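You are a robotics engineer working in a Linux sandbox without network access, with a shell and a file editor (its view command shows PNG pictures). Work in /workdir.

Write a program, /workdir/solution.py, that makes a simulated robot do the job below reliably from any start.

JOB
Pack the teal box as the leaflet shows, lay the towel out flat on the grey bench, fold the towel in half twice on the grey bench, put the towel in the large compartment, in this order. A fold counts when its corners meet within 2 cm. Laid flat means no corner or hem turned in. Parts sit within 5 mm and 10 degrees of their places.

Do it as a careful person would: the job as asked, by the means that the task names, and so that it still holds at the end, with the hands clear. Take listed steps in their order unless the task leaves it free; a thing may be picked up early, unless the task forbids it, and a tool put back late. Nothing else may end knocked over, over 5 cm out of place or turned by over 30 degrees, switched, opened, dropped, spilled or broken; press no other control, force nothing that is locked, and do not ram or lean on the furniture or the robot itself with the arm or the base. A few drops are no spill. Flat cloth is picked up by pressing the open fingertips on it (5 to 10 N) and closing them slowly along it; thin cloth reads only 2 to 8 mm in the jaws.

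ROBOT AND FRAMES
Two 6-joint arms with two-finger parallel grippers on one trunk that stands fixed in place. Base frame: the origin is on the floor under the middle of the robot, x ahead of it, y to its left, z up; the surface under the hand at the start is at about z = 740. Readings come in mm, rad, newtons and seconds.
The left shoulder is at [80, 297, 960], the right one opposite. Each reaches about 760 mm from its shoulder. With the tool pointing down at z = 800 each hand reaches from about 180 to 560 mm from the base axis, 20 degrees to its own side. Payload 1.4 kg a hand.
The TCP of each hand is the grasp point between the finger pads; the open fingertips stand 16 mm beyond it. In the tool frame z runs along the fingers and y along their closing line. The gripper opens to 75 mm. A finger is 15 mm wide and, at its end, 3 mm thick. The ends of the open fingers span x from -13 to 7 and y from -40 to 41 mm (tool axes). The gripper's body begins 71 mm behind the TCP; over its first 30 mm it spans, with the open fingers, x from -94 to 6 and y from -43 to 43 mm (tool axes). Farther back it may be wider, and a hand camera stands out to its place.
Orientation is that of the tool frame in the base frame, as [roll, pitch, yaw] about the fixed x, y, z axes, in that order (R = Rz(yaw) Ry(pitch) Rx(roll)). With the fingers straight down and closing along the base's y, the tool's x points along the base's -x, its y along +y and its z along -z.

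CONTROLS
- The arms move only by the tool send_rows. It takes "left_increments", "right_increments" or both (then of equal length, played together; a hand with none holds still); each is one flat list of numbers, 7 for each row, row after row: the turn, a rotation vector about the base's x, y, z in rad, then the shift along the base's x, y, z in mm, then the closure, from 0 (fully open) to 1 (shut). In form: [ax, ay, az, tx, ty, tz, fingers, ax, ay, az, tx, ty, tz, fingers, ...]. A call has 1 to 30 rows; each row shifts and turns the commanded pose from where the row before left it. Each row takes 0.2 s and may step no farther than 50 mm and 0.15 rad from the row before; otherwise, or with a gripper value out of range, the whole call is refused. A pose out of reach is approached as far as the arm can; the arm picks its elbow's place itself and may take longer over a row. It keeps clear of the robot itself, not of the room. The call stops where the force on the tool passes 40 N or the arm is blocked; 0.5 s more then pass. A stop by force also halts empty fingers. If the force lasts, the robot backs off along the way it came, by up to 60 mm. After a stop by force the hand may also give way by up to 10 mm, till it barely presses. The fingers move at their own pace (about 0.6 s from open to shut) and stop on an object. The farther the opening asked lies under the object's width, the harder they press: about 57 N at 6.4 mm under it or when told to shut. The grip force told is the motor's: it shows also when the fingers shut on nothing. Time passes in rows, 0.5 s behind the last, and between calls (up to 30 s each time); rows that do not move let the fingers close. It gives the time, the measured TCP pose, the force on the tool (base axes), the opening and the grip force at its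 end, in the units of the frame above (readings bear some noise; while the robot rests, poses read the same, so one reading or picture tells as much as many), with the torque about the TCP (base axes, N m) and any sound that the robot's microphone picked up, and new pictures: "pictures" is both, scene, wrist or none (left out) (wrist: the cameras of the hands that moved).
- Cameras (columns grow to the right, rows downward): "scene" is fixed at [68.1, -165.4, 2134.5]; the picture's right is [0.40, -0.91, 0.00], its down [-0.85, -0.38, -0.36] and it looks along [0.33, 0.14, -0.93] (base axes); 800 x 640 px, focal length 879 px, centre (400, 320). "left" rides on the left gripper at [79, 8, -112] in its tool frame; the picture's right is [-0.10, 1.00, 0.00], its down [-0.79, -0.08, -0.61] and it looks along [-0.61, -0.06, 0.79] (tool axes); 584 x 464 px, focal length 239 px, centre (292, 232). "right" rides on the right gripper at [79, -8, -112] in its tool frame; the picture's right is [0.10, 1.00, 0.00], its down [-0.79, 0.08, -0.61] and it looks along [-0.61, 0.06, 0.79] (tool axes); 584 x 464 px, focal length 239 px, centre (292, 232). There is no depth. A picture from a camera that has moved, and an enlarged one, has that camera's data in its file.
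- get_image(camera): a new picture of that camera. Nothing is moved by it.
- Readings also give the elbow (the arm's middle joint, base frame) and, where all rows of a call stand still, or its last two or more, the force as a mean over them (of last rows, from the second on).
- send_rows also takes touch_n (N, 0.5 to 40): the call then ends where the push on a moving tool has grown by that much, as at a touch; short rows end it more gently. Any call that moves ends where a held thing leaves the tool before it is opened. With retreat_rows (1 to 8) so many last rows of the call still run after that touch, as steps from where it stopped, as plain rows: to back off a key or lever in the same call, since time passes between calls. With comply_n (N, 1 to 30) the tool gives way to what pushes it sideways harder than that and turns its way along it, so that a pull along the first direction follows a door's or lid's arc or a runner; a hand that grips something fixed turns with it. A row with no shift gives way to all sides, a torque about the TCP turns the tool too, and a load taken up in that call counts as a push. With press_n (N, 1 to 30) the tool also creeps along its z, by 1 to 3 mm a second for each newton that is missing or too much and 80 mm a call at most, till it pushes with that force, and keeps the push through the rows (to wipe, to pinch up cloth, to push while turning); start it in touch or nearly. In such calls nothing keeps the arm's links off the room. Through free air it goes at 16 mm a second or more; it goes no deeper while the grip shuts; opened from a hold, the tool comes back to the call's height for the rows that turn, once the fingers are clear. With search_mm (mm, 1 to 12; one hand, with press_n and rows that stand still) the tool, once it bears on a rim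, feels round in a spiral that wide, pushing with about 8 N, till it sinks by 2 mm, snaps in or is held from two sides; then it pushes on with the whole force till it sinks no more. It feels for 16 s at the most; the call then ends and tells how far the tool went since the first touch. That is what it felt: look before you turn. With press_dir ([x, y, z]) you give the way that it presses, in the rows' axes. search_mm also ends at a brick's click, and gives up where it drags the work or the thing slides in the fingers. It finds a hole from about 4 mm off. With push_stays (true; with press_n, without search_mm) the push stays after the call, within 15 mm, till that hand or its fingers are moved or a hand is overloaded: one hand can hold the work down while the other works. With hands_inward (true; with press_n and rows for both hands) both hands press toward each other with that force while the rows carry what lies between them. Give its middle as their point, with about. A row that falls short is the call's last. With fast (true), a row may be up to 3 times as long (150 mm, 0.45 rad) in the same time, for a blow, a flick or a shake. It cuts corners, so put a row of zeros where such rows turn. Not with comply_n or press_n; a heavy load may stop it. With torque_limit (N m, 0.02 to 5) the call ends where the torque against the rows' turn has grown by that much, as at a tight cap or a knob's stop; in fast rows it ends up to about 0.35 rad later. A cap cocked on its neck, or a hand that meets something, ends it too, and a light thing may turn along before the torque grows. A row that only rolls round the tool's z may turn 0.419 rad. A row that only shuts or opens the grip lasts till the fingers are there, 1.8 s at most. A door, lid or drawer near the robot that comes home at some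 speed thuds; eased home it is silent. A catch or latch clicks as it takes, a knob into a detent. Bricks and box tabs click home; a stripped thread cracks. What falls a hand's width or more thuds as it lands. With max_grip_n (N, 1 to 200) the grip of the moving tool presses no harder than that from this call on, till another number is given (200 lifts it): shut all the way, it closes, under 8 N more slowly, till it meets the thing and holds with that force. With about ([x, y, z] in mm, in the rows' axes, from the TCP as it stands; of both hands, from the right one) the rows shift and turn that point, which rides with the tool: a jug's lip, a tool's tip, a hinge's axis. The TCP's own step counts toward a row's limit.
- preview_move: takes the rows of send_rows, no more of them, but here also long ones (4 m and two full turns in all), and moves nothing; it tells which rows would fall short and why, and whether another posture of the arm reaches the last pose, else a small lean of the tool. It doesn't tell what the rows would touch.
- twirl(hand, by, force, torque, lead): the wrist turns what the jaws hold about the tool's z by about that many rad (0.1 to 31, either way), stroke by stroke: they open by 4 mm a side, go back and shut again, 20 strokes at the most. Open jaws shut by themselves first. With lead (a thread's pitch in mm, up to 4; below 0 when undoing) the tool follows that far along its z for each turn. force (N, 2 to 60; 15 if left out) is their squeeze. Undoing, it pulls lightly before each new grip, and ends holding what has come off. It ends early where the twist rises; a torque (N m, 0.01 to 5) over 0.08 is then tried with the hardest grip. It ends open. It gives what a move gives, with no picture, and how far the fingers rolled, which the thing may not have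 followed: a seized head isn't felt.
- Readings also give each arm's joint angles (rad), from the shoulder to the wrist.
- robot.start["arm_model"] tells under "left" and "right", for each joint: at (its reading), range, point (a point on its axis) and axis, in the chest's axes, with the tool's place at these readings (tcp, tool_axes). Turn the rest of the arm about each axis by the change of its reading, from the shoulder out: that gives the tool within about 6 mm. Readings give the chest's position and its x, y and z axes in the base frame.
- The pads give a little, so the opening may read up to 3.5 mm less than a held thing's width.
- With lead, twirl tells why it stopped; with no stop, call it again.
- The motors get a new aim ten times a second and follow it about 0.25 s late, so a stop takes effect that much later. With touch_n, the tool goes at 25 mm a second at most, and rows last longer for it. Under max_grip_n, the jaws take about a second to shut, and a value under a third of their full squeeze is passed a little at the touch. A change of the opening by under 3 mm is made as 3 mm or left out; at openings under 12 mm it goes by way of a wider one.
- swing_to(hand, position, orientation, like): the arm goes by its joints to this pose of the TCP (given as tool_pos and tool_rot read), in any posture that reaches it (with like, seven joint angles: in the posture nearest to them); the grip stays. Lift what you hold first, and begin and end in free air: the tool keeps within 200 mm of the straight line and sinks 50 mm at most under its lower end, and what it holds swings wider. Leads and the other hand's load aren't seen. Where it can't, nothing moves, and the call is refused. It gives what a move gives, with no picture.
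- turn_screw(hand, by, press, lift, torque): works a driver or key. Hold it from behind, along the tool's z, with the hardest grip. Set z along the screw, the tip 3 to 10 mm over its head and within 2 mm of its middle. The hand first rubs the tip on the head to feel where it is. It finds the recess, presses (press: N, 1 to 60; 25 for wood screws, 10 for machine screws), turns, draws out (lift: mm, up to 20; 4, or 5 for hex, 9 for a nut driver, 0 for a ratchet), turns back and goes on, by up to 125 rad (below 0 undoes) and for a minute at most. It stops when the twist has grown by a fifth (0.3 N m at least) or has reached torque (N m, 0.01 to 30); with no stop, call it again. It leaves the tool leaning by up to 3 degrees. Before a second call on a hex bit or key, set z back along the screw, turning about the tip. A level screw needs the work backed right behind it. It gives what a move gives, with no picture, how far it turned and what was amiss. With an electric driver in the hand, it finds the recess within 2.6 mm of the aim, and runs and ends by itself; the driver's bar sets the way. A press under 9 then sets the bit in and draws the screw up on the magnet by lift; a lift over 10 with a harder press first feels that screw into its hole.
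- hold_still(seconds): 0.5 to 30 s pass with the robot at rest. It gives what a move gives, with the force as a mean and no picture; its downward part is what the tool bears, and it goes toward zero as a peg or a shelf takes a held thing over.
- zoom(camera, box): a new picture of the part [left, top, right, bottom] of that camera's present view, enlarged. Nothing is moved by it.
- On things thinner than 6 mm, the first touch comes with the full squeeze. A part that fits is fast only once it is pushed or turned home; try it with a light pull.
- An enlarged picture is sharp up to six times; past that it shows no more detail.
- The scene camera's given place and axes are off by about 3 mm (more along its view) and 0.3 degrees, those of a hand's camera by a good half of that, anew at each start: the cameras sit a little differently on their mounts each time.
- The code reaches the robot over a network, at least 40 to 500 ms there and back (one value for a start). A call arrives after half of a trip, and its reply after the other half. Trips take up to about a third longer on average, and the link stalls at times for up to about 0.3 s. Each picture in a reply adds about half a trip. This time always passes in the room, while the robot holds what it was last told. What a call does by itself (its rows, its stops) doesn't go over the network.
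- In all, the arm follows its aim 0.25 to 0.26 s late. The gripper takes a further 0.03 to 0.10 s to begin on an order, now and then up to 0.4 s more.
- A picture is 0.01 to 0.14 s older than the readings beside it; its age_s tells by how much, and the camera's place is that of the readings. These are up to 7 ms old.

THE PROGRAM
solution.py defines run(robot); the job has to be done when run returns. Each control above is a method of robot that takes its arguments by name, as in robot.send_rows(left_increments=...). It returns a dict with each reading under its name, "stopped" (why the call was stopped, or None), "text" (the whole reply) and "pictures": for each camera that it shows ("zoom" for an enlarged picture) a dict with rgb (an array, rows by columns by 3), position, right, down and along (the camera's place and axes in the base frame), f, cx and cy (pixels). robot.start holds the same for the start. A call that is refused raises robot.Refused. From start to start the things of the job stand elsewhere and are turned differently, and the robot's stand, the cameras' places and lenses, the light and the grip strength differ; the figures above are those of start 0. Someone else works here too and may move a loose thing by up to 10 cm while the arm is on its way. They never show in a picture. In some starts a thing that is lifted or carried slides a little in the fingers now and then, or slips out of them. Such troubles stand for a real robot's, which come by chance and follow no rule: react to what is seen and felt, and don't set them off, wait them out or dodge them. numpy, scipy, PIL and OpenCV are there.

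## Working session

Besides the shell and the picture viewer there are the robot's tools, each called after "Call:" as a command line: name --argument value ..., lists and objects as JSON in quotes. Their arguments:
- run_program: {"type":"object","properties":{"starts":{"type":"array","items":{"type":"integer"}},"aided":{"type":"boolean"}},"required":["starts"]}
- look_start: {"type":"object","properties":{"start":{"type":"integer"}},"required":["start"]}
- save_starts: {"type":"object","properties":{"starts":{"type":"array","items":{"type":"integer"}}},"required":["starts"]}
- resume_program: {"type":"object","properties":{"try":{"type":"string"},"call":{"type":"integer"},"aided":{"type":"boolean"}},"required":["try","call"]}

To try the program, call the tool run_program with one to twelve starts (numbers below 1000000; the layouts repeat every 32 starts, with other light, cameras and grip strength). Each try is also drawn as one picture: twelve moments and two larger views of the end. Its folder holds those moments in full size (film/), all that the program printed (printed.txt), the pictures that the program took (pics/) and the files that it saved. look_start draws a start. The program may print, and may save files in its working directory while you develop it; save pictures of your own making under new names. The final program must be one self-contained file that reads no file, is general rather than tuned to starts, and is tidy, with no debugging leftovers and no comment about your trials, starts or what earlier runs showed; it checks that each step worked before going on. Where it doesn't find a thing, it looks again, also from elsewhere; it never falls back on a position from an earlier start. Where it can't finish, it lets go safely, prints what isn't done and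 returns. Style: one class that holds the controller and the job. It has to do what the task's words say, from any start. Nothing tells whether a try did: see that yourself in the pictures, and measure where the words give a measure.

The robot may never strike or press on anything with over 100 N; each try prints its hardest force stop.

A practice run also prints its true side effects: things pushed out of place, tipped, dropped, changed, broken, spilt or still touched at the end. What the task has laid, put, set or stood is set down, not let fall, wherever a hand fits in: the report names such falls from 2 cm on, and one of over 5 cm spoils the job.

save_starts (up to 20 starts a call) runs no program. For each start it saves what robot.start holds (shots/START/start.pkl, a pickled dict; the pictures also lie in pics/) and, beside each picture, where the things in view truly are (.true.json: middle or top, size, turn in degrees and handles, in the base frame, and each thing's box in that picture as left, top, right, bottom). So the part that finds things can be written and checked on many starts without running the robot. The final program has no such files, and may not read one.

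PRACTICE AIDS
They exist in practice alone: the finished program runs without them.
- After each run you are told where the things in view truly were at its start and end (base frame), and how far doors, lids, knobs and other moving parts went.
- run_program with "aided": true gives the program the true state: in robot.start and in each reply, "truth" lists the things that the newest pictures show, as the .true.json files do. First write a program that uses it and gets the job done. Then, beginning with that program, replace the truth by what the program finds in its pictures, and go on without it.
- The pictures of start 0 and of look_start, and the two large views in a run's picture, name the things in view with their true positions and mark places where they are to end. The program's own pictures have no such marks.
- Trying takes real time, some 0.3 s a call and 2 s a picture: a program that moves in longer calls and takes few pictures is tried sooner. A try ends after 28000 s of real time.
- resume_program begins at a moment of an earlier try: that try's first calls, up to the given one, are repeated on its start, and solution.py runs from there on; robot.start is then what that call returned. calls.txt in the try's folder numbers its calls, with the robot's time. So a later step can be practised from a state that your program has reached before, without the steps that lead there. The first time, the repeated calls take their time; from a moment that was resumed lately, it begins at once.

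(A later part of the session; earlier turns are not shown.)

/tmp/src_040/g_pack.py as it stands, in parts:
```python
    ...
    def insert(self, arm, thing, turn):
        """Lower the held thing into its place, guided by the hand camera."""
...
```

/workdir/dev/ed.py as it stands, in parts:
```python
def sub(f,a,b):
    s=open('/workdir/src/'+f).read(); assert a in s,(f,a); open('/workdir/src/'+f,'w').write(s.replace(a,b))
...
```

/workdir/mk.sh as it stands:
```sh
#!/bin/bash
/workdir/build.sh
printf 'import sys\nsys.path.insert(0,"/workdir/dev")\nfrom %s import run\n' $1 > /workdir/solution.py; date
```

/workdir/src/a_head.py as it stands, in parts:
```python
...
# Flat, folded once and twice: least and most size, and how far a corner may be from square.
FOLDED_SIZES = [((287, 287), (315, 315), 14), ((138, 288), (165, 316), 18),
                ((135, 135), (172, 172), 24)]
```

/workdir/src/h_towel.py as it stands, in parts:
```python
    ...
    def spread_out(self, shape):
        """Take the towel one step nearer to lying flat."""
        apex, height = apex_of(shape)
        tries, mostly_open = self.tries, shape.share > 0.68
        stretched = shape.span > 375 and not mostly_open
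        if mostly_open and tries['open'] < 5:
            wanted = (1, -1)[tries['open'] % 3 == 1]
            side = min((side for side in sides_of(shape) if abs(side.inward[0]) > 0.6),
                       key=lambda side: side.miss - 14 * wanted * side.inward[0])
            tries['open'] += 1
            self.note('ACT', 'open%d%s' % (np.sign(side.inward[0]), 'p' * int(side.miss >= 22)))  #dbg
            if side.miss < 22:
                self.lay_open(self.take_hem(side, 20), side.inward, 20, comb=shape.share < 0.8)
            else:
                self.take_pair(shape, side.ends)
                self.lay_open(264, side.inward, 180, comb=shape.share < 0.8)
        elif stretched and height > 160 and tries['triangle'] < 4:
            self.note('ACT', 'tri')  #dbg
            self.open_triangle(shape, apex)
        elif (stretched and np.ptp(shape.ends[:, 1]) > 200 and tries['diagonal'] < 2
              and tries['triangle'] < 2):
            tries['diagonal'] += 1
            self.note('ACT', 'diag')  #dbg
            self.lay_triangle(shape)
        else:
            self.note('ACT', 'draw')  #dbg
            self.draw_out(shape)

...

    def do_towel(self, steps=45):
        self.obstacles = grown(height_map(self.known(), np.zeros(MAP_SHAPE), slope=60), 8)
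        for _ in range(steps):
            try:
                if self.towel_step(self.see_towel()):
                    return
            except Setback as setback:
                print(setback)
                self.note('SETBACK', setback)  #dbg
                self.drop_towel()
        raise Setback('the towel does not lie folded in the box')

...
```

```bash
cd /workdir; python - <<'E'
import sys; sys.path.insert(0,'dev')
from ed import *
sub('h_towel.py',"wanted = (1, -1)[tries['open'] % 3 == 1]","wanted = (-1, 1)[tries['open'] % 3 == 1]")
sub('a_head.py',"((287, 287), (315, 315), 14)","((291, 291), (312, 312), 13)")
sub('h_towel.py',"def do_towel(self, steps=45)","def do_towel(self, steps=26)")
E
./mk.sh main; cat src/z_run.py; cat src/g_pack.py
```

```text
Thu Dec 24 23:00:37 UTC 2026


def run(robot):
    np.set_printoptions(precision=1, suppress=True, linewidth=200)  #dbg
    try: GiftPacker(robot).work()  #dbg
    except Exception as e: import traceback; print(repr(e), traceback.format_exc()[-700:])  #dbg
    return  #dbg
    GiftPacker(robot).work()

    # ------------------------------------------------------------ packing

    def goal(self, thing):
        if thing is self.inlay:
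            return self.box.pose @ pose((SMALL_X, 0, FLOOR + SIZES['inlay'][2] / 2))
        kind, x, y = LEAFLET[thing.name]
        return self.inlay.pose @ pose((x, y, (SIZES[kind][2] - SIZES['inlay'][2]) / 2))

    def is_seated(self, thing):
        """Whether a thing is in its recess; a part that is halfway in slides home by itself."""
        error = np.linalg.inv(self.goal(thing)) @ thing.pose
        turn = np.arccos(np.clip(abs(error[2, 2]), 0, 1))
        if thing.kind != 'bottle':
            along = error[0, 0] if thing is self.inlay else abs(error[0, 0])
            turn = max(turn, np.arccos(np.clip(along, -1, 1)))
        self.note('seat', thing.name, error[:3, 3], turn / DEG)  #dbg
        height, angle = (5, 3 * DEG) if thing is self.inlay else (10, 8 * DEG)
        return np.hypot(*error[:2, 3]) < 4.5 and abs(error[2, 3]) < height and turn < angle

    def relays(self, thing, heights, upright):
        """Free places to set a thing down on the way, so as to take a better hold of it."""
        half = np.array(SIZES[thing.kind]) / 2
        if thing is self.inlay:
            ways = [level_pose(0, 0, half[2], yaw * DEG) for yaw in range(0, 360, 30)]
            states = [self.box.pose @ level_pose(DIVIDER_X, side * 84, BOX_SIZE[2] + half[2], yaw)
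                      for side in (-1, 1) for yaw in (-np.pi / 2, np.pi / 2)]
        else:
            ways = [way for way in resting_poses(thing.kind) if way[2, 2] > 0.5 or not upright]
            states = [self.box.pose @ shifted(way, (LARGE_X + x, y, FLOOR))
                      for way in ways for x in (-40, 30) for y in (-40, 40)]
        body = np.array(list(itertools.product(*(np.linspace(-h, h, 2 + int(h / 9)) for h in half))))
        taken = np.where(self.ground, grown(heights, 12), np.inf)
        spots = np.argwhere(taken[::14, ::14] <= BENCH) * 14 * MAP_CELL + MAP_CORNER
        states += [shifted(way, (x, y, BENCH)) for way in ways for x, y in spots
                   if x > PLATE_FRONT + 80]
        return [state for state in states
                if heights_at(taken if state[2, 3] < BENCH + half.max() + 1 and self.support(*state[:2, 3]) == BENCH
                              else heights, transform(state, body)).max()
                <= transform(state, body)[:, 2].min() + 1]

    def plan(self, thing, barred):
        """The first move of the cheapest way to bring a thing to its place.

        The first states are the thing's pose and, as the closing fingers turn a soap square to
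        them, poses a little askew from it. The goal follows, then places to regrasp from.
        """
        options = grasps(thing.kind)
        heights = height_map(self.known(), self.cloth, thing)
        maps = [(heights, 1.0, np.inf), (grown(heights, 2.5), 1.0, 8.0),
                (grown(heights, 7.5), 2.5, 1.5)]
        skews = np.array([0, 12, -12, 24, -24] if thing.kind == 'soap' else [0]) * DEG
        for effort, limit in enumerate((5, 20, np.inf)):
            states = [nudged(thing.pose, np.r_[UP * skew, 0, 0, 0]) for skew in skews]
            states += [self.goal(thing)] + (self.relays(thing, heights, effort == 1) if effort else [])
            costs, twins = (np.concatenate(part, 1) for part in zip(*(
                grasp_costs(arm, states, thing.kind, options, maps, SPARE)
                for arm in self.arms.values())))
            costs[:len(skews)] += 5 * np.abs(skews)[:, None]
            for state, column in barred:
                costs[state, column] = np.inf
            total, route = cheapest_route(costs, np.tile([3 + g.cost for g in options], 2), len(skews))
            self.note('plan', thing.name, len(states), total - 3, route and [(HANDS[c // len(options)], int(c % len(options)), int(a), states[b][:3, 3].round().tolist(), round(heading(states[b][:, 0]) / DEG)) for c, a, b in route])  #dbg
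            if total - 3 < limit:
                column, source, state = route[0]
                grasp = options[column % len(options)]
                before = np.linalg.inv(states[source]) @ twins[source, column]
                return Record(arm=self.arms[HANDS[column // len(options)]], key=(source, column),
                              skew=np.r_[UP * skews[source], 0, 0, 0], grasp=before @ grasp.tool,
                              width=grasp.width, final=state == len(skews),
                              place=twins[state, column] @ np.linalg.inv(before))
        raise Setback(f'no hand reaches the {thing.name}')

    def plan_in_reach(self, thing):
        """A move that the robot's own preview accepts as well."""
        barred = set()
        while True:
            move = self.plan(thing, barred)
            margin = np.array([-6, 0, -3]) * (len(barred) < 16)
            target = nudged(thing.pose, move.skew) @ move.grasp
            above = shifted(target, lift_of(target))
            path = self.route(move.arm, above)
            path = path[::max(len(path) // 8, 1)] + [above, target, shifted(target, margin)]
            if self.feasible(move.arm, path):
                return move
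            barred.add(move.key)

    def pick(self, thing, move):
        arm, grasp, width, meant = move.arm, move.grasp, move.width, thing.pose
        arm.opening = min(width + SPARE + 6 * (thing is self.inlay) + 30 * abs(move.skew[2]), OPEN)
        target = nudged(thing.pose, move.skew) @ grasp
        lift = lift_of(target)
        self.travel({arm.hand: shifted(target, lift)})
        resting = np.abs(thing.pose[2, :3]).max() > 0.995
        doubt = spread(0.3, 3, 3, 0.5) if resting else spread(4, 4, 3, 3)
        for share in (0.38, 0.0):
            _, shares = self.look(arm, {thing.name: doubt}, learn=share > 0)
            if shares.get(thing.name, 0) < 0.3 + share / 3 or np.linalg.norm(gap(thing.pose, meant)[3:]) > 9:
                thing.pose = None
                raise Setback(f'the {thing.name} is not where it was')
            target = shifted(nudged(thing.pose, move.skew) @ grasp, share * lift)
            self.approach(arm, target, 4.0 if share else 2.5, back=0.2 * lift)
        self.set_fingers({arm.hand: 0}, 3, max_grip_n=GRIP_FORCE[thing.kind])
        self.note('grip', arm.width, self.reply[arm.hand + '_gripper_force'])  #dbg
        if not -5 < arm.width - width < 4:
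            raise Setback(f'the fingers did not get hold of the {thing.name}')
        # The pads centre the thing between them and turn it square to them.
        error = gap(np.linalg.inv(self.tool(arm)) @ target, pose())
        seat = nudged(pose(), error * (0, 1, 0, 1, 0, 1)) @ np.linalg.inv(grasp)
        arm.held = Record(thing=thing, pose=seat, expected=seat, width=arm.width, doubt=JUST_GRIPPED,
                          home=self.tool(arm) @ seat)
        self.look(arm)
        arm.held.expected, arm.held.doubt = arm.held.pose, CARRIED
        self.glide(arm, shifted(self.tool(arm), lift), 10)

    def carry_to(self, arm, frame, step=5.0):
        """Bring the held thing to a pose; returns how far it stays off."""
        self.glide(arm, frame @ np.linalg.inv(arm.held.pose), step)
        return (self.tool(arm) @ arm.held.pose)[:3, 3] - frame[:3, 3]

    def insert(self, arm, thing, turn):
        """Lower the held thing into its place, guided by the hand camera."""
        loose = {'box': SHOVED, 'inlay': spread(0.01, 0.2, 0.5, 0.01)}
        half = np.array(SIZES[thing.kind]) / 2

        def at(height, shift=0.0, lean=0.0):
            tilt = rotation(np.array([3.5, -8, 0]) * lean * DEG)
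            return self.goal(thing) @ pose((shift, shift, height) - half, tilt) @ pose(half) @ turn

        if thing is self.inlay:
            # It goes in by one lowered corner, which the box's walls then guide.
            high, low, foot = (54, 3, 1), (38, 3, 1), -half
            stages = [(27, 3, 1), (26, -1.5, 1), (25, -1.5, 0.7), (23, -1, 0.35), (17, -0.5), (9,)]
        else:
            high, low, foot, stages = (40,), (24,), -half * UP, [(13,)]
        for _ in range(5):
            for _ in range(4):
                if 'box' not in self.look(arm, loose)[1]:
                    raise Setback('the box is not where it was')
                if np.linalg.norm(gap(thing.pose, at(*high))[3:] * (1, 1, 0.5)) < 6:
                    break
                self.carry_to(arm, at(*high), 10)
            offset = self.approach(arm, at(*low) @ np.linalg.inv(arm.held.pose), 1.3,
                                   transform(arm.held.pose @ np.linalg.inv(turn), foot))
            for stage in stages:
                off = self.carry_to(arm, shifted(at(*stage), offset), 4) + offset
                self.note('stage', stage, off, self.reply[arm.hand + '_ft_force'])  #dbg
            if off[2] < 5:
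                off = self.carry_to(arm, at(0), 4)
                self.note('stage', 0, off, self.reply[arm.hand + '_ft_force'])  #dbg
                self.look(arm, loose)
                if np.linalg.norm(gap(thing.pose, at(0))[3:]) < 7 and thing.pose[2, 2] ** 2 > 0.98:
                    return
            self.note('not in', gap(thing.pose, self.goal(thing)))  #dbg
            rise = at(*high)[2, 3] - (self.tool(arm) @ arm.held.pose)[2, 3]
            self.glide(arm, shifted(self.tool(arm), UP * rise), 6)
        raise Setback(f'the {thing.name} does not go into its place')

    def set_down(self, arm, frame):
        self.travel({arm.hand: shifted(frame @ np.linalg.inv(arm.held.pose), UP * HOVER)})
        for height, step in ((16, 10), (0, 4)):
            self.look(arm)
            off = self.carry_to(arm, shifted(frame, UP * height), step)
        if off[2] > 1:
            self.carry_to(arm, shifted(frame, -2 * UP))

    def let_go(self, arm):
        """Open the fingers just enough and draw the hand up."""
        if arm.held:
            arm.held.thing.pose = self.tool(arm) @ arm.held.pose if self.holds(arm) else None
        arm.held = None
        if arm.opening < arm.width - 3:
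            self.set_fingers({arm.hand: arm.width + 11}, 2)
        tool = self.tool(arm)
        if tool[2, 3] < TRAVEL_HEIGHT - 40:
            self.move({arm.hand: line(tool, shifted(tool, lift_of(tool) * 0.3), 6)
                       + line(shifted(tool, lift_of(tool) * 0.3), shifted(tool, lift_of(tool)), 15)})

    def put_back(self, arm):
        """Free a hand; what it still holds goes back to where it came from."""
        for _ in range(2):
            with contextlib.suppress(Setback):
                if self.holds(arm):
                    self.set_down(arm, arm.held.home)
                break
        with contextlib.suppress(Setback):
            self.let_go(arm)

    def advance(self, thing):
        """Make one move with a thing: into its place, or to where that can be done from."""
        move = self.plan_in_reach(thing)
        arm, turn = move.arm, np.linalg.inv(self.goal(thing)) @ move.place
        self.pick(thing, move)
        if not move.final:
            self.set_down(arm, move.place)
            self.let_go(arm)
            return
        self.travel({arm.hand: shifted(move.place @ np.linalg.inv(arm.held.pose), UP * HOVER)})
        self.insert(arm, thing, turn)
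        self.let_go(arm)
        thing.pose, thing.seated = self.goal(thing) @ turn, True
        _, shares = self.look(arm, {'box': SHOVED, thing.name: spread(1.5, 2, 0.7, 3)})
        thing.seated = shares.get(thing.name, 0) > 0.35 and self.is_seated(thing)

    def pack(self):
        """Bring the inlay and then the parts to their places, until a look finds them all there."""
        attempts = collections.Counter()
        while True:
            name = 'box'
            try:
                self.survey()
                missing = [key for key in ('inlay', *LEAFLET) if not self.things[key].seated]
                if not missing:
                    return
                name = min(missing, key=lambda key: (key != 'inlay', attempts[key] // 5))
                for arm in self.arms.values():
                    if not arm.calibrated:
                        self.calibrate(arm)
                        self.survey()
                thing = self.things[name]
                if thing.pose is None and not self.look_around(lambda view: self.find(view, thing)):
                    raise Setback(f'the {name} is not in sight')
                self.advance(thing)
            except Setback as setback:
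                print(setback)
                self.note('SETBACK', setback)  #dbg
                for arm in self.arms.values():
                    self.put_back(arm)
            attempts[name] += 1
            if attempts[name] > 10:
                raise Setback(f'the {name} is not in its place')
```

Call:
run_program --starts '[1,30,9,21,10,3,4,5,6,7,8,11]' --aided true

```text
start 1: the program ran to its end; ended at 1290 s after 592 calls; force stops 0; side effects: none; picture: runs/045_start1/film.png
truly, at the start (base frame, mm): foam inlay middle [609.0, 97.0, 750.0], turned -83.0 degrees; orange lotion bottle middle [320.0, 7.0, 772.0], turned -13.0 degrees; blue lotion bottle middle [515.0, 74.0, 772.0], turned -130.0 degrees; green lotion bottle middle [488.0, 140.0, 772.0], turned 9.0 degrees; red lotion bottle middle [395.0, 97.0, 772.0], turned 72.0 degrees; purple wrapped soap middle [434.0, 173.0, 762.0], turned -12.0 degrees; pink wrapped soap middle [322.0, 150.0, 762.0], turned 94.0 degrees; cream wrapped soap middle [367.0, 169.0, 762.0], turned -87.0 degrees; towel middle [447.0, -83.0, 762.0], its own corners [[423.0, -16.0, 775.0], [490.0, -78.0, 742.0], [474.0, -8.0, 743.0], [332.0, -158.0, 743.0]], 24% lying open; grey bench top [645.0, -280.0, 740.0], turned -90.0 degrees; large compartment top [442.0, 330.0, 744.0], turned -90.0 degrees; teal box middle [490.0, 330.0, 758.0], turned -90.0 degrees
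truly, at the end (base frame, mm): foam inlay middle [590.0, 329.0, 754.0], turned -91.0 degrees; orange lotion bottle middle [612.0, 401.0, 776.0], turned -15.0 degrees; blue lotion bottle middle [611.0, 352.0, 776.0], turned -100.0 degrees; green lotion bottle middle [611.0, 304.0, 776.0], turned -6.0 degrees; red lotion bottle middle [611.0, 259.0, 776.0], turned 88.0 degrees; purple wrapped soap middle [568.0, 392.0, 766.0], turned 89.0 degrees; pink wrapped soap middle [568.0, 330.0, 766.0], turned 89.0 degrees; cream wrapped soap middle [568.0, 265.0, 766.0], turned -90.0 degrees; towel middle [440.0, 338.0, 757.0], its own corners [[361.0, 268.0, 747.0], [361.0, 292.0, 771.0], [365.0, 279.0, 767.0], [363.0, 277.0, 753.0]], 26% lying open; grey bench top [645.0, -280.0, 740.0], turned -90.0 degrees; large compartment top [442.0, 329.0, 744.0], turned -91.0 degrees; white mailer right inner wall middle [360.0, 571.0, 741.0], turned to 0.0 degrees (shut 90.0, open 0.0); pink sample box middle [495.0, 555.0, 748.0], turned 0.0 degrees
truly, parts that move: white mailer right inner wall turns from 90 (shut) to 0 (open) degrees: 0 at the start, 0 to 0 on the way, 0 at the end; white mailer right lid wing turns from 90 (shut) to 0 (open) degrees: 0 at the start, 0 to 0 on the way, 0 at the end; white mailer tuck flap turns from 90 (shut) to 0 (open) degrees: -0 at the start, -0 to -0 on the way, -0 at the end; white mailer right wall top turns from 90 (shut) to 0 (open) degrees: 0 at the start, 0 to 0 on the way, 0 at the end; white mailer right back ear turns from 90 (shut) to 0 (open) degrees: 0 at the start, 0 to 0 on the way, 0 at the end; white mailer right front ear turns from 90 (shut) to 0 (open) degrees: -0 at the start, -0 to -0 on the way, -0 at the end; white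 mailer front wall turns from 90 (shut) to 0 (open) degrees: 0 at the start, 0 to 0 on the way, 0 at the end; white mailer right outer wall turns from 90 (shut) to 0 (open) degrees: -0 at the start, -0 to -0 on the way, -0 at the end
the arm was stopped: stopped in row 8 (left hand): the held thing left the tool; the commanded pose is now the measured one
the fingers did not catch the towel
the fingers caught two layers
Done: the box is packed and the folded towel lies in it.

start 30: the program ran to its end; ended at 1029 s after 494 calls; force stops 0; side effects: none; picture: runs/045_start30/film.png
truly, at the start (base frame, mm): foam inlay middle [498.0, 170.0, 750.0], turned -88.0 degrees; orange lotion bottle middle [176.0, 182.0, 772.0], turned -73.0 degrees; blue lotion bottle middle [398.0, 187.0, 772.0], turned -164.0 degrees; green lotion bottle middle [369.0, 237.0, 772.0], turned 70.0 degrees; red lotion bottle middle [312.0, 273.0, 772.0], turned -176.0 degrees; purple wrapped soap middle [304.0, 175.0, 762.0], turned -91.0 degrees; pink wrapped soap middle [237.0, 261.0, 762.0], turned 90.0 degrees; cream wrapped soap middle [174.0, 242.0, 762.0], turned -158.0 degrees; towel middle [290.0, -27.0, 762.0], its own corners [[270.0, 46.0, 762.0], [332.0, -18.0, 742.0], [307.0, 50.0, 743.0], [195.0, -127.0, 743.0]], 24% lying open; grey bench top [495.0, -180.0, 740.0], turned -90.0 degrees; large compartment top [292.0, 430.0, 744.0], turned -90.0 degrees; yellow t-shirt middle [397.0, -390.0, 762.0], its own corners (two of the hem, then the upper outer ends) [[346.0, -413.0, 743.0], [401.0, -384.0, 742.0], [429.0, -452.0, 741.0], [353.0, -275.0, 741.0]], the middle of its top edge [442.0, -355.0, 742.0], 22% lying open; teal box middle [340.0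, 430.0, 758.0], turned -90.0 degrees; gift box leaflet middle [682.0, 336.0, 873.0], turned -97.0 degrees
truly, at the end (base frame, mm): foam inlay middle [441.0, 425.0, 754.0], turned -91.0 degrees; orange lotion bottle middle [464.0, 494.0, 776.0], turned 61.0 degrees; blue lotion bottle middle [462.0, 448.0, 776.0], turned -93.0 degrees; green lotion bottle middle [461.0, 403.0, 776.0], turned 130.0 degrees; red lotion bottle middle [462.0, 356.0, 776.0], turned -161.0 degrees; purple wrapped soap middle [420.0, 489.0, 766.0], turned -91.0 degrees; pink wrapped soap middle [419.0, 425.0, 766.0], turned 89.0 degrees; cream wrapped soap middle [420.0, 361.0, 766.0], turned -91.0 degrees; towel middle [282.0, 429.0, 757.0], its own corners [[206.0, 376.0, 767.0], [204.0, 361.0, 765.0], [203.0, 367.0, 752.0], [206.0, 368.0, 747.0]], 26% lying open; grey bench top [495.0, -180.0, 740.0], turned -90.0 degrees; large compartment top [291.0, 429.0, 744.0], turned -91.0 degrees; white mailer right inner wall middle [210.0, 671.0, 741.0], turned to 0.0 degrees (shut 90.0, open 0.0); pink sample box middle [345.0, 655.0, 748.0], turned 0.0 degrees; teal box middle [339.0, 428.0, 758.0], turned -91.0 degrees; folded yellow t-shirt middle [340.0, -795.0, 771.0], turned -89.0 degrees; folded yellow t-shirt middle [350.0, -791.0, 750.0], turned -91.0 degrees
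truly, parts that move: white mailer right back ear turns from 90 (shut) to 0 (open) degrees: 0 at the start, 0 to 0 on the way, 0 at the end; white mailer right lid wing turns from 90 (shut) to 0 (open) degrees: 0 at the start, 0 to 0 on the way, 0 at the end; white mailer right inner wall turns from 90 (shut) to 0 (open) degrees: 0 at the start, 0 to 0 on the way, 0 at the end; white mailer right wall top turns from 90 (shut) to 0 (open) degrees: 0 at the start, 0 to 0 on the way, 0 at the end; white mailer right outer wall turns from 90 (shut) to 0 (open) degrees: -0 at the start, -0 to -0 on the way, -0 at the end; white mailer right front ear turns from 90 (shut) to 0 (open) degrees: -0 at the start, -0 to -0 on the way, -0 at the end; white mailer lid turns from 90 (shut) to 0 (open) degrees: -0 at the start, -0 to -0 on the way, -0 at the end
Done: the box is packed and the folded towel lies in it.

start 9: the program ran to its end; ended at 1040 s after 467 calls; force stops 0; side effects: none; picture: runs/045_start9/film.png
truly, at the start (base frame, mm): foam inlay middle [567.0, 250.0, 750.0], turned 93.0 degrees; orange lotion bottle middle [211.0, 177.0, 772.0], turned -168.0 degrees; blue lotion bottle middle [391.0, 236.0, 772.0], turned 172.0 degrees; green lotion bottle middle [228.0, 296.0, 772.0], turned 165.0 degrees; red lotion bottle middle [457.0, 306.0, 772.0], turned 162.0 degrees; purple wrapped soap middle [458.0, 247.0, 762.0], turned 152.0 degrees; pink wrapped soap middle [388.0, 326.0, 762.0], turned 102.0 degrees; cream wrapped soap middle [265.0, 230.0, 762.0], turned -44.0 degrees; towel middle [378.0, 57.0, 762.0], its own corners [[363.0, 133.0, 766.0], [423.0, 67.0, 743.0], [405.0, 134.0, 743.0], [283.0, -56.0, 744.0]],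 27% lying open; grey bench top [545.0, -130.0, 740.0], turned -90.0 degrees; large compartment top [342.0, 480.0, 744.0], turned -90.0 degrees; teal box middle [390.0, 480.0, 758.0], turned -90.0 degrees; yellow t-shirt middle [447.0, -340.0, 762.0], its own corners (two of the hem, then the upper outer ends) [[397.0, -363.0, 743.0], [451.0, -334.0, 742.0], [480.0, -402.0, 741.0], [403.0, -225.0, 741.0]], the middle of its top edge [492.0, -305.0, 742.0], 22% lying open
truly, at the end (base frame, mm): foam inlay middle [493.0, 480.0, 754.0], turned -90.0 degrees; orange lotion bottle middle [514.0, 549.0, 776.0], turned 11.0 degrees; blue lotion bottle middle [516.0, 502.0, 776.0], turned -127.0 degrees; green lotion bottle middle [514.0, 456.0, 776.0], turned -104.0 degrees; red lotion bottle middle [513.0, 408.0, 776.0], turned 150.0 degrees; purple wrapped soap middle [472.0, 543.0, 766.0], turned -91.0 degrees; pink wrapped soap middle [473.0, 479.0, 766.0], turned 90.0 degrees; cream wrapped soap middle [471.0, 416.0, 766.0], turned -90.0 degrees; towel middle [346.0, 484.0, 758.0], its own corners [[280.0, 406.0, 763.0], [285.0, 412.0, 756.0], [280.0, 414.0, 750.0], [272.0, 419.0, 764.0]], 25% lying open; grey bench top [545.0, -130.0, 740.0], turned -90.0 degrees; large compartment top [342.0, 480.0, 744.0], turned -90.0 degrees; white mailer right inner wall middle [260.0, 721.0, 741.0], turned to 0.0 degrees (shut 90.0, open 0.0); teal box middle [390.0, 479.0, 758.0], turned -90.0 degrees; folded yellow t-shirt middle [390.0, -745.0, 771.0], turned -89.0 degrees; pink sample box middle [395.0, 705.0, 748.0], turned 0.0 degrees; folded yellow t-shirt middle [400.0, -740.0, 750.0], turned -91.0 degrees
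truly, parts that move: white mailer right inner wall turns from 90 (shut) to 0 (open) degrees: 0 at the start, 0 to 0 on the way, 0 at the end; white mailer right outer wall turns from 90 (shut) to 0 (open) degrees: -0 at the start, -0 to -0 on the way, -0 at the end; white mailer right front ear turns from 90 (shut) to 0 (open) degrees: -0 at the start, -0 to -0 on the way, -0 at the end; white mailer right back ear turns from 90 (shut) to 0 (open) degrees: 0 at the start, 0 to 0 on the way, 0 at the end; white mailer right wall top turns from 90 (shut) to 0 (open) degrees: 0 at the start, 0 to 0 on the way, 0 at the end; white mailer right lid wing turns from 90 (shut) to 0 (open) degrees: 0 at the start, 0 to 0 on the way, 0 at the end; white mailer back wall turns from 90 (shut) to 0 (open) degrees: -0 at the start, -0 to -0 on the way, -0 at the end
Done: the box is packed and the folded towel lies in it.

start 21: the program ran to its end; ended at 866 s after 442 calls; force stops 0; side effects: none; picture: runs/045_start21/film.png
truly, at the start (base frame, mm): foam inlay middle [596.0, -48.0, 750.0], turned -99.0 degrees; orange lotion bottle middle [462.0, 114.0, 772.0], turned -37.0 degrees; blue lotion bottle middle [470.0, 12.0, 772.0], turned -63.0 degrees; green lotion bottle middle [695.0, 63.0, 772.0], turned -159.0 degrees; red lotion bottle middle [272.0, -31.0, 772.0], turned 56.0 degrees; purple wrapped soap middle [384.0, 108.0, 762.0], turned 39.0 degrees; pink wrapped soap middle [408.0, 29.0, 762.0], turned -109.0 degrees; cream wrapped soap middle [301.0, 128.0, 762.0], turned -78.0 degrees; towel middle [428.0, -143.0, 762.0], its own corners [[413.0, -67.0, 766.0], [473.0, -133.0, 743.0], [455.0, -66.0, 743.0], [333.0, -256.0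, 744.0]], 27% lying open; grey bench top [595.0, -330.0, 740.0], turned -90.0 degrees; large compartment top [392.0, 280.0, 744.0], turned -90.0 degrees; teal box middle [440.0, 280.0, 758.0], turned -90.0 degrees
truly, at the end (base frame, mm): foam inlay middle [537.0, 279.0, 754.0], turned -90.0 degrees; orange lotion bottle middle [559.0, 350.0, 776.0], turned 22.0 degrees; blue lotion bottle middle [559.0, 301.0, 776.0], turned 12.0 degrees; green lotion bottle middle [558.0, 257.0, 776.0], turned -143.0 degrees; red lotion bottle middle [560.0, 210.0, 776.0], turned 87.0 degrees; purple wrapped soap middle [515.0, 343.0, 766.0], turned 90.0 degrees; pink wrapped soap middle [516.0, 280.0, 766.0], turned -90.0 degrees; cream wrapped soap middle [517.0, 217.0, 766.0], turned -90.0 degrees; towel middle [386.0, 287.0, 757.0], its own corners [[318.0, 212.0, 764.0], [317.0, 223.0, 766.0], [311.0, 225.0, 747.0], [311.0, 222.0, 753.0]], 26% lying open; grey bench top [595.0, -330.0, 740.0], turned -90.0 degrees; large compartment top [389.0, 279.0, 744.0], turned -90.0 degrees; white mailer right inner wall middle [310.0, 521.0, 741.0], turned to 0.0 degrees (shut 90.0, open 0.0); pink sample box middle [445.0, 505.0, 748.0], turned 0.0 degrees; yellow t-shirt middle [497.0, -540.0, 762.0], its own corners (two of the hem, then the upper outer ends) [[446.0, -563.0, 743.0], [501.0, -534.0, 742.0], [529.0, -602.0, 741.0], [453.0, -425.0, 741.0]], the middle of its top edge [542.0, -505.0, 742.0], 22% lying open; white mailer right lid wing middle [485.0, 610.0, 741.0], turned to 0.0 degrees (shut 90.0, open 0.0)
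truly, parts that move: white mailer right inner wall turns from 90 (shut) to 0 (open) degrees: 0 at the start, 0 to 0 on the way, 0 at the end; white mailer right wall top turns from 90 (shut) to 0 (open) degrees: 0 at the start, 0 to 0 on the way, 0 at the end; white mailer right lid wing turns from 90 (shut) to 0 (open) degrees: 0 at the start, 0 to 0 on the way, 0 at the end; white mailer right front ear turns from 90 (shut) to 0 (open) degrees: -0 at the start, -0 to -0 on the way, -0 at the end; white mailer front wall turns from 90 (shut) to 0 (open) degrees: 0 at the start, 0 to 0 on the way, 0 at the end; white mailer right outer wall turns from 90 (shut) to 0 (open) degrees: -0 at the start, -0 to -0 on the way, -0 at the end; white mailer right back ear turns from 90 (shut) to 0 (open) degrees: 0 at the start, 0 to 0 on the way, 0 at the end; white mailer lid turns from 90 (shut) to 0 (open) degrees: -0 at the start, -0 to -0 on the way, -0 at the end
the purple is not where it was
Done: the box is packed and the folded towel lies in it.

start 10: the program ran to its end; ended at 1353 s after 716 calls; force stops 1, the hardest at 40 N; side effects: none; picture: runs/045_start10/film.png
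truly, at the start (base frame, mm): foam inlay middle [608.0, 109.0, 750.0], turned -85.0 degrees; orange lotion bottle middle [286.0, 119.0, 772.0], turned 96.0 degrees; blue lotion bottle middle [499.0, 126.0, 772.0], turned 149.0 degrees; green lotion bottle middle [507.0, 190.0, 772.0], turned -75.0 degrees; red lotion bottle middle [379.0, 154.0, 772.0], turned 104.0 degrees; purple wrapped soap middle [397.0, 223.0, 762.0], turned 15.0 degrees; pink wrapped soap middle [454.0, 223.0, 762.0], turned -89.0 degrees; cream wrapped soap middle [283.0, 234.0, 762.0], turned -105.0 degrees; towel middle [439.0, -82.0, 763.0], its own corners [[418.0, -7.0, 746.0], [476.0, -69.0, 742.0], [474.0, -3.0, 743.0], [334.0, -175.0, 743.0]], 24% lying open; grey bench top [595.0, -230.0, 740.0], turned -90.0 degrees; large compartment top [392.0, 380.0, 744.0], turned -90.0 degrees; teal box middle [440.0, 380.0, 758.0], turned -90.0 degrees
truly, at the end (base frame, mm): foam inlay middle [604.0, 380.0, 754.0], turned -92.0 degrees; orange lotion bottle middle [629.0, 450.0, 776.0], turned -174.0 degrees; blue lotion bottle middle [627.0, 403.0, 776.0], turned 175.0 degrees; green lotion bottle middle [303.0, 440.0, 772.0], turned -77.0 degrees; red lotion bottle middle [624.0, 310.0, 776.0], turned 146.0 degrees; purple wrapped soap middle [584.0, 442.0, 766.0], turned 88.0 degrees; pink wrapped soap middle [581.0, 380.0, 766.0], turned -92.0 degrees; cream wrapped soap middle [580.0, 317.0, 766.0], turned -92.0 degrees; towel middle [439.0, -82.0, 763.0], its own corners [[418.0, -7.0, 746.0], [476.0, -69.0, 742.0], [474.0, -3.0, 743.0], [334.0, -175.0, 743.0]], 24% lying open; grey bench top [595.0, -230.0, 740.0], turned -90.0 degrees; large compartment top [456.0, 386.0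, 744.0], turned -92.0 degrees; white mailer right front ear middle [223.0, 700.0, 741.0], turned to -0.0 degrees (shut 90.0, open 0.0); white mailer right inner wall middle [310.0, 621.0, 741.0], turned to 0.0 degrees (shut 90.0, open 0.0); white mailer right wall top middle [310.0, 655.0, 741.0], turned to 0.0 degrees (shut 90.0, open 0.0); white mailer right outer wall middle [310.0, 690.0, 741.0], turned to -0.0 degrees (shut 90.0, open 0.0); pink sample box middle [445.0, 605.0, 748.0], turned 0.0 degrees
truly, parts that move: white mailer right inner wall turns from 90 (shut) to 0 (open) degrees: 0 at the start, 0 to 0 on the way, 0 at the end; white mailer right wall top turns from 90 (shut) to 0 (open) degrees: 0 at the start, 0 to 0 on the way, 0 at the end; white mailer right outer wall turns from 90 (shut) to 0 (open) degrees: -0 at the start, -0 to -0 on the way, -0 at the end; white mailer right back ear turns from 90 (shut) to 0 (open) degrees: 0 at the start, 0 to 0 on the way, 0 at the end; white mailer front wall turns from 90 (shut) to 0 (open) degrees: 0 at the start, 0 to 0 on the way, 0 at the end; white mailer right front ear turns from 90 (shut) to 0 (open) degrees: -0 at the start, -0 to -0 on the way, -0 at the end; white mailer right lid wing turns from 90 (shut) to 0 (open) degrees: 0 at the start, 0 to 0 on the way, 0 at the end
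the inlay does not go into its place
the box is not where it was
the box is not where it was
no hand reaches the green
no hand reaches the green
no hand reaches the green
no hand reaches the green
no hand reaches the green
the arm was stopped: stopped in row 4 (left hand): the force on the tool passed its limit at 40 N (the readings are from after the stop); the commanded pose is now the measured one
the cream does not go into its place
the fingers did not get hold of the pink
the fingers did not get hold of the pink
the fingers did not get hold of the pink
the fingers did not get hold of the pink
the fingers did not get hold of the pink
no hand reaches the green
no hand reaches the green
no hand reaches the green
no hand reaches the green
no hand reaches the green
Not done: packing the box, folding and stowing the towel, the last check of the box (the green is not in its place).

start 3: the program ran to its end; ended at 1562 s after 718 calls; force stops 0; side effects: none; picture: runs/045_start3/film.png
truly, at the start (base frame, mm): foam inlay middle [653.0, 183.0, 750.0], turned -96.0 degrees; orange lotion bottle middle [333.0, 217.0, 772.0], turned -135.0 degrees; blue lotion bottle middle [550.0, 219.0, 772.0], turned -91.0 degrees; green lotion bottle middle [477.0, 215.0, 772.0], turned -97.0 degrees; red lotion bottle middle [394.0, 243.0, 772.0], turned 6.0 degrees; purple wrapped soap middle [452.0, 308.0, 762.0], turned 50.0 degrees; pink wrapped soap middle [550.0, 294.0, 762.0], turned -116.0 degrees; cream wrapped soap middle [394.0, 306.0, 762.0], turned -86.0 degrees; towel middle [462.0, 58.0, 764.0], its own corners [[426.0, 131.0, 743.0], [492.0, 72.0, 743.0], [470.0, 132.0, 743.0], [382.0, -40.0, 743.0]], 22% lying open; grey bench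 top [645.0, -130.0, 740.0], turned -90.0 degrees; large compartment top [442.0, 480.0, 744.0], turned -90.0 degrees; teal box middle [490.0, 480.0, 758.0], turned -90.0 degrees
truly, at the end (base frame, mm): foam inlay middle [590.0, 479.0, 754.0], turned -90.0 degrees; orange lotion bottle middle [612.0, 550.0, 776.0], turned -91.0 degrees; blue lotion bottle middle [610.0, 503.0, 776.0], turned -93.0 degrees; green lotion bottle middle [611.0, 456.0, 776.0], turned -98.0 degrees; red lotion bottle middle [610.0, 408.0, 776.0], turned 50.0 degrees; purple wrapped soap middle [568.0, 541.0, 766.0], turned 90.0 degrees; pink wrapped soap middle [567.0, 480.0, 766.0], turned 90.0 degrees; cream wrapped soap middle [569.0, 416.0, 766.0], turned -90.0 degrees; towel middle [465.0, -10.0, 743.0], its own corners [[594.0, 147.0, 743.0], [310.0, 118.0, 755.0], [322.0, -158.0, 748.0], [618.0, -152.0, 743.0]], 96% lying open; grey bench top [645.0, -130.0, 740.0], turned -90.0 degrees; large compartment top [442.0, 480.0, 744.0], turned -90.0 degrees; white mailer right inner wall middle [360.0, 721.0, 741.0], turned to 0.0 degrees (shut 90.0, open 0.0); white mailer right wall top middle [360.0, 755.0, 741.0], turned to 0.0 degrees (shut 90.0, open 0.0); white mailer right outer wall middle [360.0, 790.0, 741.0], turned to -0.0 degrees (shut 90.0, open 0.0); teal box middle [490.0, 480.0, 758.0], turned -90.0 degrees; pink sample box middle [495.0, 705.0, 748.0], turned 0.0 degrees
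truly, parts that move: white mailer right inner wall turns from 90 (shut) to 0 (open) degrees: 0 at the start, 0 to 0 on the way, 0 at the end; white mailer right wall top turns from 90 (shut) to 0 (open) degrees: 0 at the start, 0 to 0 on the way, 0 at the end; white mailer right outer wall turns from 90 (shut) to 0 (open) degrees: -0 at the start, -0 to -0 on the way, -0 at the end; white mailer right front ear turns from 90 (shut) to 0 (open) degrees: -0 at the start, -0 to -0 on the way, -0 at the end; white mailer front wall turns from 90 (shut) to 0 (open) degrees: 0 at the start, 0 to 0 on the way, 0 at the end; white mailer right lid wing turns from 90 (shut) to 0 (open) degrees: 0 at the start, 0 to 0 on the way, 0 at the end; white mailer right back ear turns from 90 (shut) to 0 (open) degrees: 0 at the start, 0 to 0 on the way, 0 at the end
the arm was stopped: stopped in row 8 (left hand): the held thing left the tool; the commanded pose is now the measured one
the arm was stopped: stopped in row 8 (left hand): the held thing left the tool; the commanded pose is now the measured one
the fingers caught two layers
the right hand does not reach the towel there
the fingers caught two layers
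the fingers caught two layers
the right hand does not get to the towel
the fingers caught two layers
the fingers caught two layers
the fingers caught two layers
Not done: folding and stowing the towel, the last check of the box (the towel does not lie folded in the box).

start 4: the program ran to its end; ended at 1617 s after 686 calls; force stops 0; side effects: none; picture: runs/045_start4/film.png
truly, at the start (base frame, mm): foam inlay middle [605.0, 157.0, 750.0], turned -90.0 degrees; orange lotion bottle middle [372.0, 134.0, 772.0], turned -108.0 degrees; blue lotion bottle middle [670.0, 6.0, 772.0], turned -73.0 degrees; green lotion bottle middle [486.0, 138.0, 772.0], turned -65.0 degrees; red lotion bottle middle [424.0, 134.0, 772.0], turned -15.0 degrees; purple wrapped soap middle [434.0, 226.0, 762.0], turned -104.0 degrees; pink wrapped soap middle [516.0, 213.0, 762.0], turned 130.0 degrees; cream wrapped soap middle [380.0, 204.0, 762.0], turned 63.0 degrees; towel middle [462.0, -67.0, 762.0], its own corners [[453.0, 6.0, 763.0], [502.0, -60.0, 743.0], [507.0, 0.0, 743.0], [349.0, -136.0, 743.0]], 24% lying open; grey bench top [645.0, -230.0, 740.0], turned -90.0 degrees; large compartment top [442.0, 380.0, 744.0], turned -90.0 degrees; teal box middle [490.0, 380.0, 758.0], turned -90.0 degrees
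truly, at the end (base frame, mm): foam inlay middle [589.0, 377.0, 754.0], turned -90.0 degrees; orange lotion bottle middle [610.0, 448.0, 776.0], turned -64.0 degrees; blue lotion bottle middle [610.0, 402.0, 776.0], turned -44.0 degrees; green lotion bottle middle [611.0, 354.0, 776.0], turned -49.0 degrees; red lotion bottle middle [611.0, 307.0, 776.0], turned -16.0 degrees; purple wrapped soap middle [566.0, 440.0, 766.0], turned -90.0 degrees; pink wrapped soap middle [567.0, 376.0, 766.0], turned 89.0 degrees; cream wrapped soap middle [566.0, 313.0, 766.0], turned 89.0 degrees; towel middle [588.0, -2.0, 749.0], its own corners [[589.0, -60.0, 748.0], [605.0, -213.0, 748.0], [492.0, 6.0, 745.0], [607.0, 210.0, 747.0]], 45% lying open; grey bench top [645.0, -230.0, 740.0], turned -90.0 degrees; large compartment top [441.0, 379.0, 744.0], turned -90.0 degrees; white mailer right front ear middle [273.0, 700.0, 741.0], turned to -0.0 degrees (shut 90.0, open 0.0); white mailer right inner wall middle [360.0, 621.0, 741.0], turned to 0.0 degrees (shut 90.0, open 0.0); white mailer right wall top middle [360.0, 655.0, 741.0], turned to 0.0 degrees (shut 90.0, open 0.0); white mailer right outer wall middle [360.0, 690.0, 741.0], turned to -0.0 degrees (shut 90.0, open 0.0); white mailer front wall middle [272.0, 810.0, 741.0], turned to 0.0 degrees (shut 90.0, open 0.0)
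truly, parts that move: white mailer right front ear turns from 90 (shut) to 0 (open) degrees: -0 at the start, -0 to -0 on the way, -0 at the end; white mailer right inner wall turns from 90 (shut) to 0 (open) degrees: 0 at the start, 0 to 0 on the way, 0 at the end; white mailer right wall top turns from 90 (shut) to 0 (open) degrees: 0 at the start, 0 to 0 on the way, 0 at the end; white mailer right outer wall turns from 90 (shut) to 0 (open) degrees: -0 at the start, -0 to -0 on the way, -0 at the end; white mailer front wall turns from 90 (shut) to 0 (open) degrees: 0 at the start, 0 to 0 on the way, 0 at the end; white mailer right back ear turns from 90 (shut) to 0 (open) degrees: 0 at the start, 0 to 0 on the way, 0 at the end; white mailer right lid wing turns from 90 (shut) to 0 (open) degrees: 0 at the start, 0 to 0 on the way, 0 at the end
the fingers caught two layers
Not done: folding and stowing the towel, the last check of the box (the towel does not lie folded in the box).

start 5: the program ran to its end; ended at 1324 s after 552 calls; force stops 0; side effects: none; picture: runs/045_start5/film.png
truly, at the start (base frame, mm): foam inlay middle [618.0, 186.0, 750.0], turned 97.0 degrees; orange lotion bottle middle [375.0, 230.0, 772.0], turned 4.0 degrees; blue lotion bottle middle [341.0, 160.0, 772.0], turned 142.0 degrees; green lotion bottle middle [338.0, 275.0, 772.0], turned -86.0 degrees; red lotion bottle middle [256.0, 100.0, 772.0], turned -4.0 degrees; purple wrapped soap middle [449.0, 184.0, 762.0], turned 65.0 degrees; pink wrapped soap middle [519.0, 203.0, 762.0], turned 39.0 degrees; cream wrapped soap middle [274.0, 248.0, 762.0], turned -40.0 degrees; towel middle [412.0, -41.0, 762.0], its own corners [[379.0,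 26.0, 748.0], [442.0, -23.0, 742.0], [443.0, 30.0, 745.0], [326.0, -154.0, 743.0]], 23% lying open; grey bench top [595.0, -180.0, 740.0], turned -90.0 degrees; large compartment top [392.0, 430.0, 744.0], turned -90.0 degrees; teal box middle [440.0, 430.0, 758.0], turned -90.0 degrees
truly, at the end (base frame, mm): foam inlay middle [538.0, 429.0, 754.0], turned -90.0 degrees; orange lotion bottle middle [559.0, 499.0, 776.0], turned 63.0 degrees; blue lotion bottle middle [560.0, 452.0, 776.0], turned 175.0 degrees; green lotion bottle middle [559.0, 406.0, 776.0], turned -83.0 degrees; red lotion bottle middle [559.0, 360.0, 776.0], turned 41.0 degrees; purple wrapped soap middle [516.0, 492.0, 766.0], turned 90.0 degrees; pink wrapped soap middle [517.0, 429.0, 766.0], turned 90.0 degrees; cream wrapped soap middle [518.0, 367.0, 766.0], turned -90.0 degrees; towel middle [394.0, 429.0, 757.0], its own corners [[324.0, 358.0, 747.0], [325.0, 354.0, 753.0], [330.0, 349.0, 764.0], [326.0, 362.0, 767.0]], 25% lying open; grey bench top [595.0, -180.0, 740.0], turned -90.0 degrees; large compartment top [390.0, 430.0, 744.0], turned -90.0 degrees; white mailer right front ear middle [223.0, 750.0, 741.0], turned to -0.0 degrees (shut 90.0, open 0.0); white mailer right inner wall middle [310.0, 671.0, 741.0], turned to 0.0 degrees (shut 90.0, open 0.0); white mailer right wall top middle [310.0, 705.0, 741.0], turned to 0.0 degrees (shut 90.0, open 0.0); white mailer right outer wall middle [310.0, 740.0, 741.0], turned to -0.0 degrees (shut 90.0, open 0.0); white mailer right back ear middle [396.0, 750.0, 741.0], turned to 0.0 degrees (shut 90.0, open 0.0)
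truly, parts that move: white mailer right front ear turns from 90 (shut) to 0 (open) degrees: -0 at the start, -0 to -0 on the way, -0 at the end; white mailer right inner wall turns from 90 (shut) to 0 (open) degrees: 0 at the start, 0 to 0 on the way, 0 at the end; white mailer right wall top turns from 90 (shut) to 0 (open) degrees: 0 at the start, 0 to 0 on the way, 0 at the end; white mailer right outer wall turns from 90 (shut) to 0 (open) degrees: -0 at the start, -0 to -0 on the way, -0 at the end; white mailer right back ear turns from 90 (shut) to 0 (open) degrees: 0 at the start, 0 to 0 on the way, 0 at the end; white mailer right lid wing turns from 90 (shut) to 0 (open) degrees: 0 at the start, 0 to 0 on the way, 0 at the end; white mailer front wall turns from 90 (shut) to 0 (open) degrees: 0 at the start, 0 to 0 on the way, 0 at the end
the fingers caught two layers
the fingers caught two layers
the fingers caught two layers
Done: the box is packed and the folded towel lies in it.

start 6: the program ran to its end; ended at 1601 s after 670 calls; force stops 0; side effects: none; picture: runs/045_start6/film.png
truly, at the start (base frame, mm): foam inlay middle [535.0, 145.0, 750.0], turned -90.0 degrees; orange lotion bottle middle [456.0, 113.0, 772.0], turned 58.0 degrees; blue lotion bottle middle [233.0, 205.0, 772.0], turned 125.0 degrees; green lotion bottle middle [221.0, 31.0, 772.0], turned 104.0 degrees; red lotion bottle middle [246.0, 136.0, 772.0], turned 50.0 degrees; purple wrapped soap middle [301.0, 147.0, 762.0], turned -86.0 degrees; pink wrapped soap middle [359.0, 119.0, 762.0], turned 95.0 degrees; cream wrapped soap middle [315.0, 223.0, 762.0], turned 45.0 degrees; towel middle [371.0, -77.0, 763.0], its own corners [[341.0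, -6.0, 758.0], [410.0, -65.0, 743.0], [396.0, 2.0, 743.0], [275.0, -178.0, 743.0]], 24% lying open; grey bench top [545.0, -230.0, 740.0], turned -90.0 degrees; large compartment top [342.0, 380.0, 744.0], turned -90.0 degrees; teal box middle [390.0, 380.0, 758.0], turned -90.0 degrees; gift box leaflet middle [720.0, 266.0, 873.0], turned -95.0 degrees; pink sample box middle [395.0, 605.0, 748.0], turned 0.0 degrees
truly, at the end (base frame, mm): foam inlay middle [490.0, 380.0, 754.0], turned -90.0 degrees; orange lotion bottle middle [513.0, 449.0, 776.0], turned 117.0 degrees; blue lotion bottle middle [510.0, 403.0, 776.0], turned 157.0 degrees; green lotion bottle middle [511.0, 358.0, 776.0], turned 121.0 degrees; red lotion bottle middle [511.0, 311.0, 776.0], turned 127.0 degrees; purple wrapped soap middle [467.0, 442.0, 766.0], turned -91.0 degrees; pink wrapped soap middle [467.0, 382.0, 766.0], turned 90.0 degrees; cream wrapped soap middle [468.0, 316.0, 766.0], turned 91.0 degrees; towel middle [329.0, -88.0, 748.0], its own corners [[239.0, -173.0, 744.0], [507.0, -193.0, 764.0], [221.0, -179.0, 751.0], [240.0, 101.0, 759.0]], 50% lying open; grey bench top [545.0, -230.0, 740.0], turned -90.0 degrees; large compartment top [342.0, 380.0, 744.0], turned -90.0 degrees; white mailer right front ear middle [173.0, 700.0, 741.0], turned to -0.0 degrees (shut 90.0, open 0.0); white mailer right inner wall middle [260.0, 621.0, 741.0], turned to 0.0 degrees (shut 90.0, open 0.0); white mailer right wall top middle [260.0, 655.0, 741.0], turned to 0.0 degrees (shut 90.0, open 0.0); white mailer right outer wall middle [260.0, 690.0, 741.0], turned to -0.0 degrees (shut 90.0, open 0.0); white mailer front wall middle [172.0, 810.0, 741.0], turned to 0.0 degrees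 (shut 90.0, open 0.0)
truly, parts that move: white mailer right inner wall turns from 90 (shut) to 0 (open) degrees: 0 at the start, 0 to 0 on the way, 0 at the end; white mailer right front ear turns from 90 (shut) to 0 (open) degrees: -0 at the start, -0 to -0 on the way, -0 at the end; white mailer right outer wall turns from 90 (shut) to 0 (open) degrees: -0 at the start, -0 to -0 on the way, -0 at the end; white mailer front wall turns from 90 (shut) to 0 (open) degrees: 0 at the start, 0 to 0 on the way, 0 at the end; white mailer right back ear turns from 90 (shut) to 0 (open) degrees: 0 at the start, 0 to 0 on the way, 0 at the end; white mailer right wall top turns from 90 (shut) to 0 (open) degrees: 0 at the start, 0 to 0 on the way, 0 at the end; white mailer right lid wing turns from 90 (shut) to 0 (open) degrees: 0 at the start, 0 to 0 on the way, 0 at the end
the cream is not where it was
the towel is not where it was
the left hand does not get to the towel
the fingers caught two layers
Not done: folding and stowing the towel, the last check of the box (the towel does not lie folded in the box).

start 7: the program ran to its end; ended at 1434 s after 645 calls; force stops 0; side effects: none; picture: runs/045_start7/film.png
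truly, at the start (base frame, mm): foam inlay middle [506.0, 109.0, 750.0], turned -90.0 degrees; orange lotion bottle middle [280.0, 64.0, 772.0], turned -130.0 degrees; blue lotion bottle middle [610.0, 125.0, 772.0], turned -174.0 degrees; green lotion bottle middle [241.0, 158.0, 772.0], turned 166.0 degrees; red lotion bottle middle [305.0, 135.0, 772.0], turned -177.0 degrees; purple wrapped soap middle [350.0, 165.0, 762.0], turned -90.0 degrees; pink wrapped soap middle [385.0, 103.0, 762.0], turned -7.0 degrees; cream wrapped soap middle [412.0, 181.0, 762.0], turned 151.0 degrees; towel middle [370.0, -147.0, 762.0], its own corners [[283.0, -89.0, 760.0], [412.0, -129.0, 742.0], [396.0, -69.0, 743.0], [277.0, -243.0, 743.0]], 26% lying open; grey bench top [545.0, -280.0, 740.0], turned -90.0 degrees; large compartment top [342.0, 330.0, 744.0], turned -90.0 degrees; teal box middle [390.0, 330.0, 758.0], turned -90.0 degrees; yellow t-shirt middle [447.0, -490.0, 762.0], its own corners (two of the hem, then the upper outer ends) [[396.0, -513.0, 743.0], [451.0, -484.0, 742.0], [479.0, -552.0, 741.0], [403.0, -375.0, 741.0]], the middle of its top edge [492.0, -455.0, 742.0], 22% lying open
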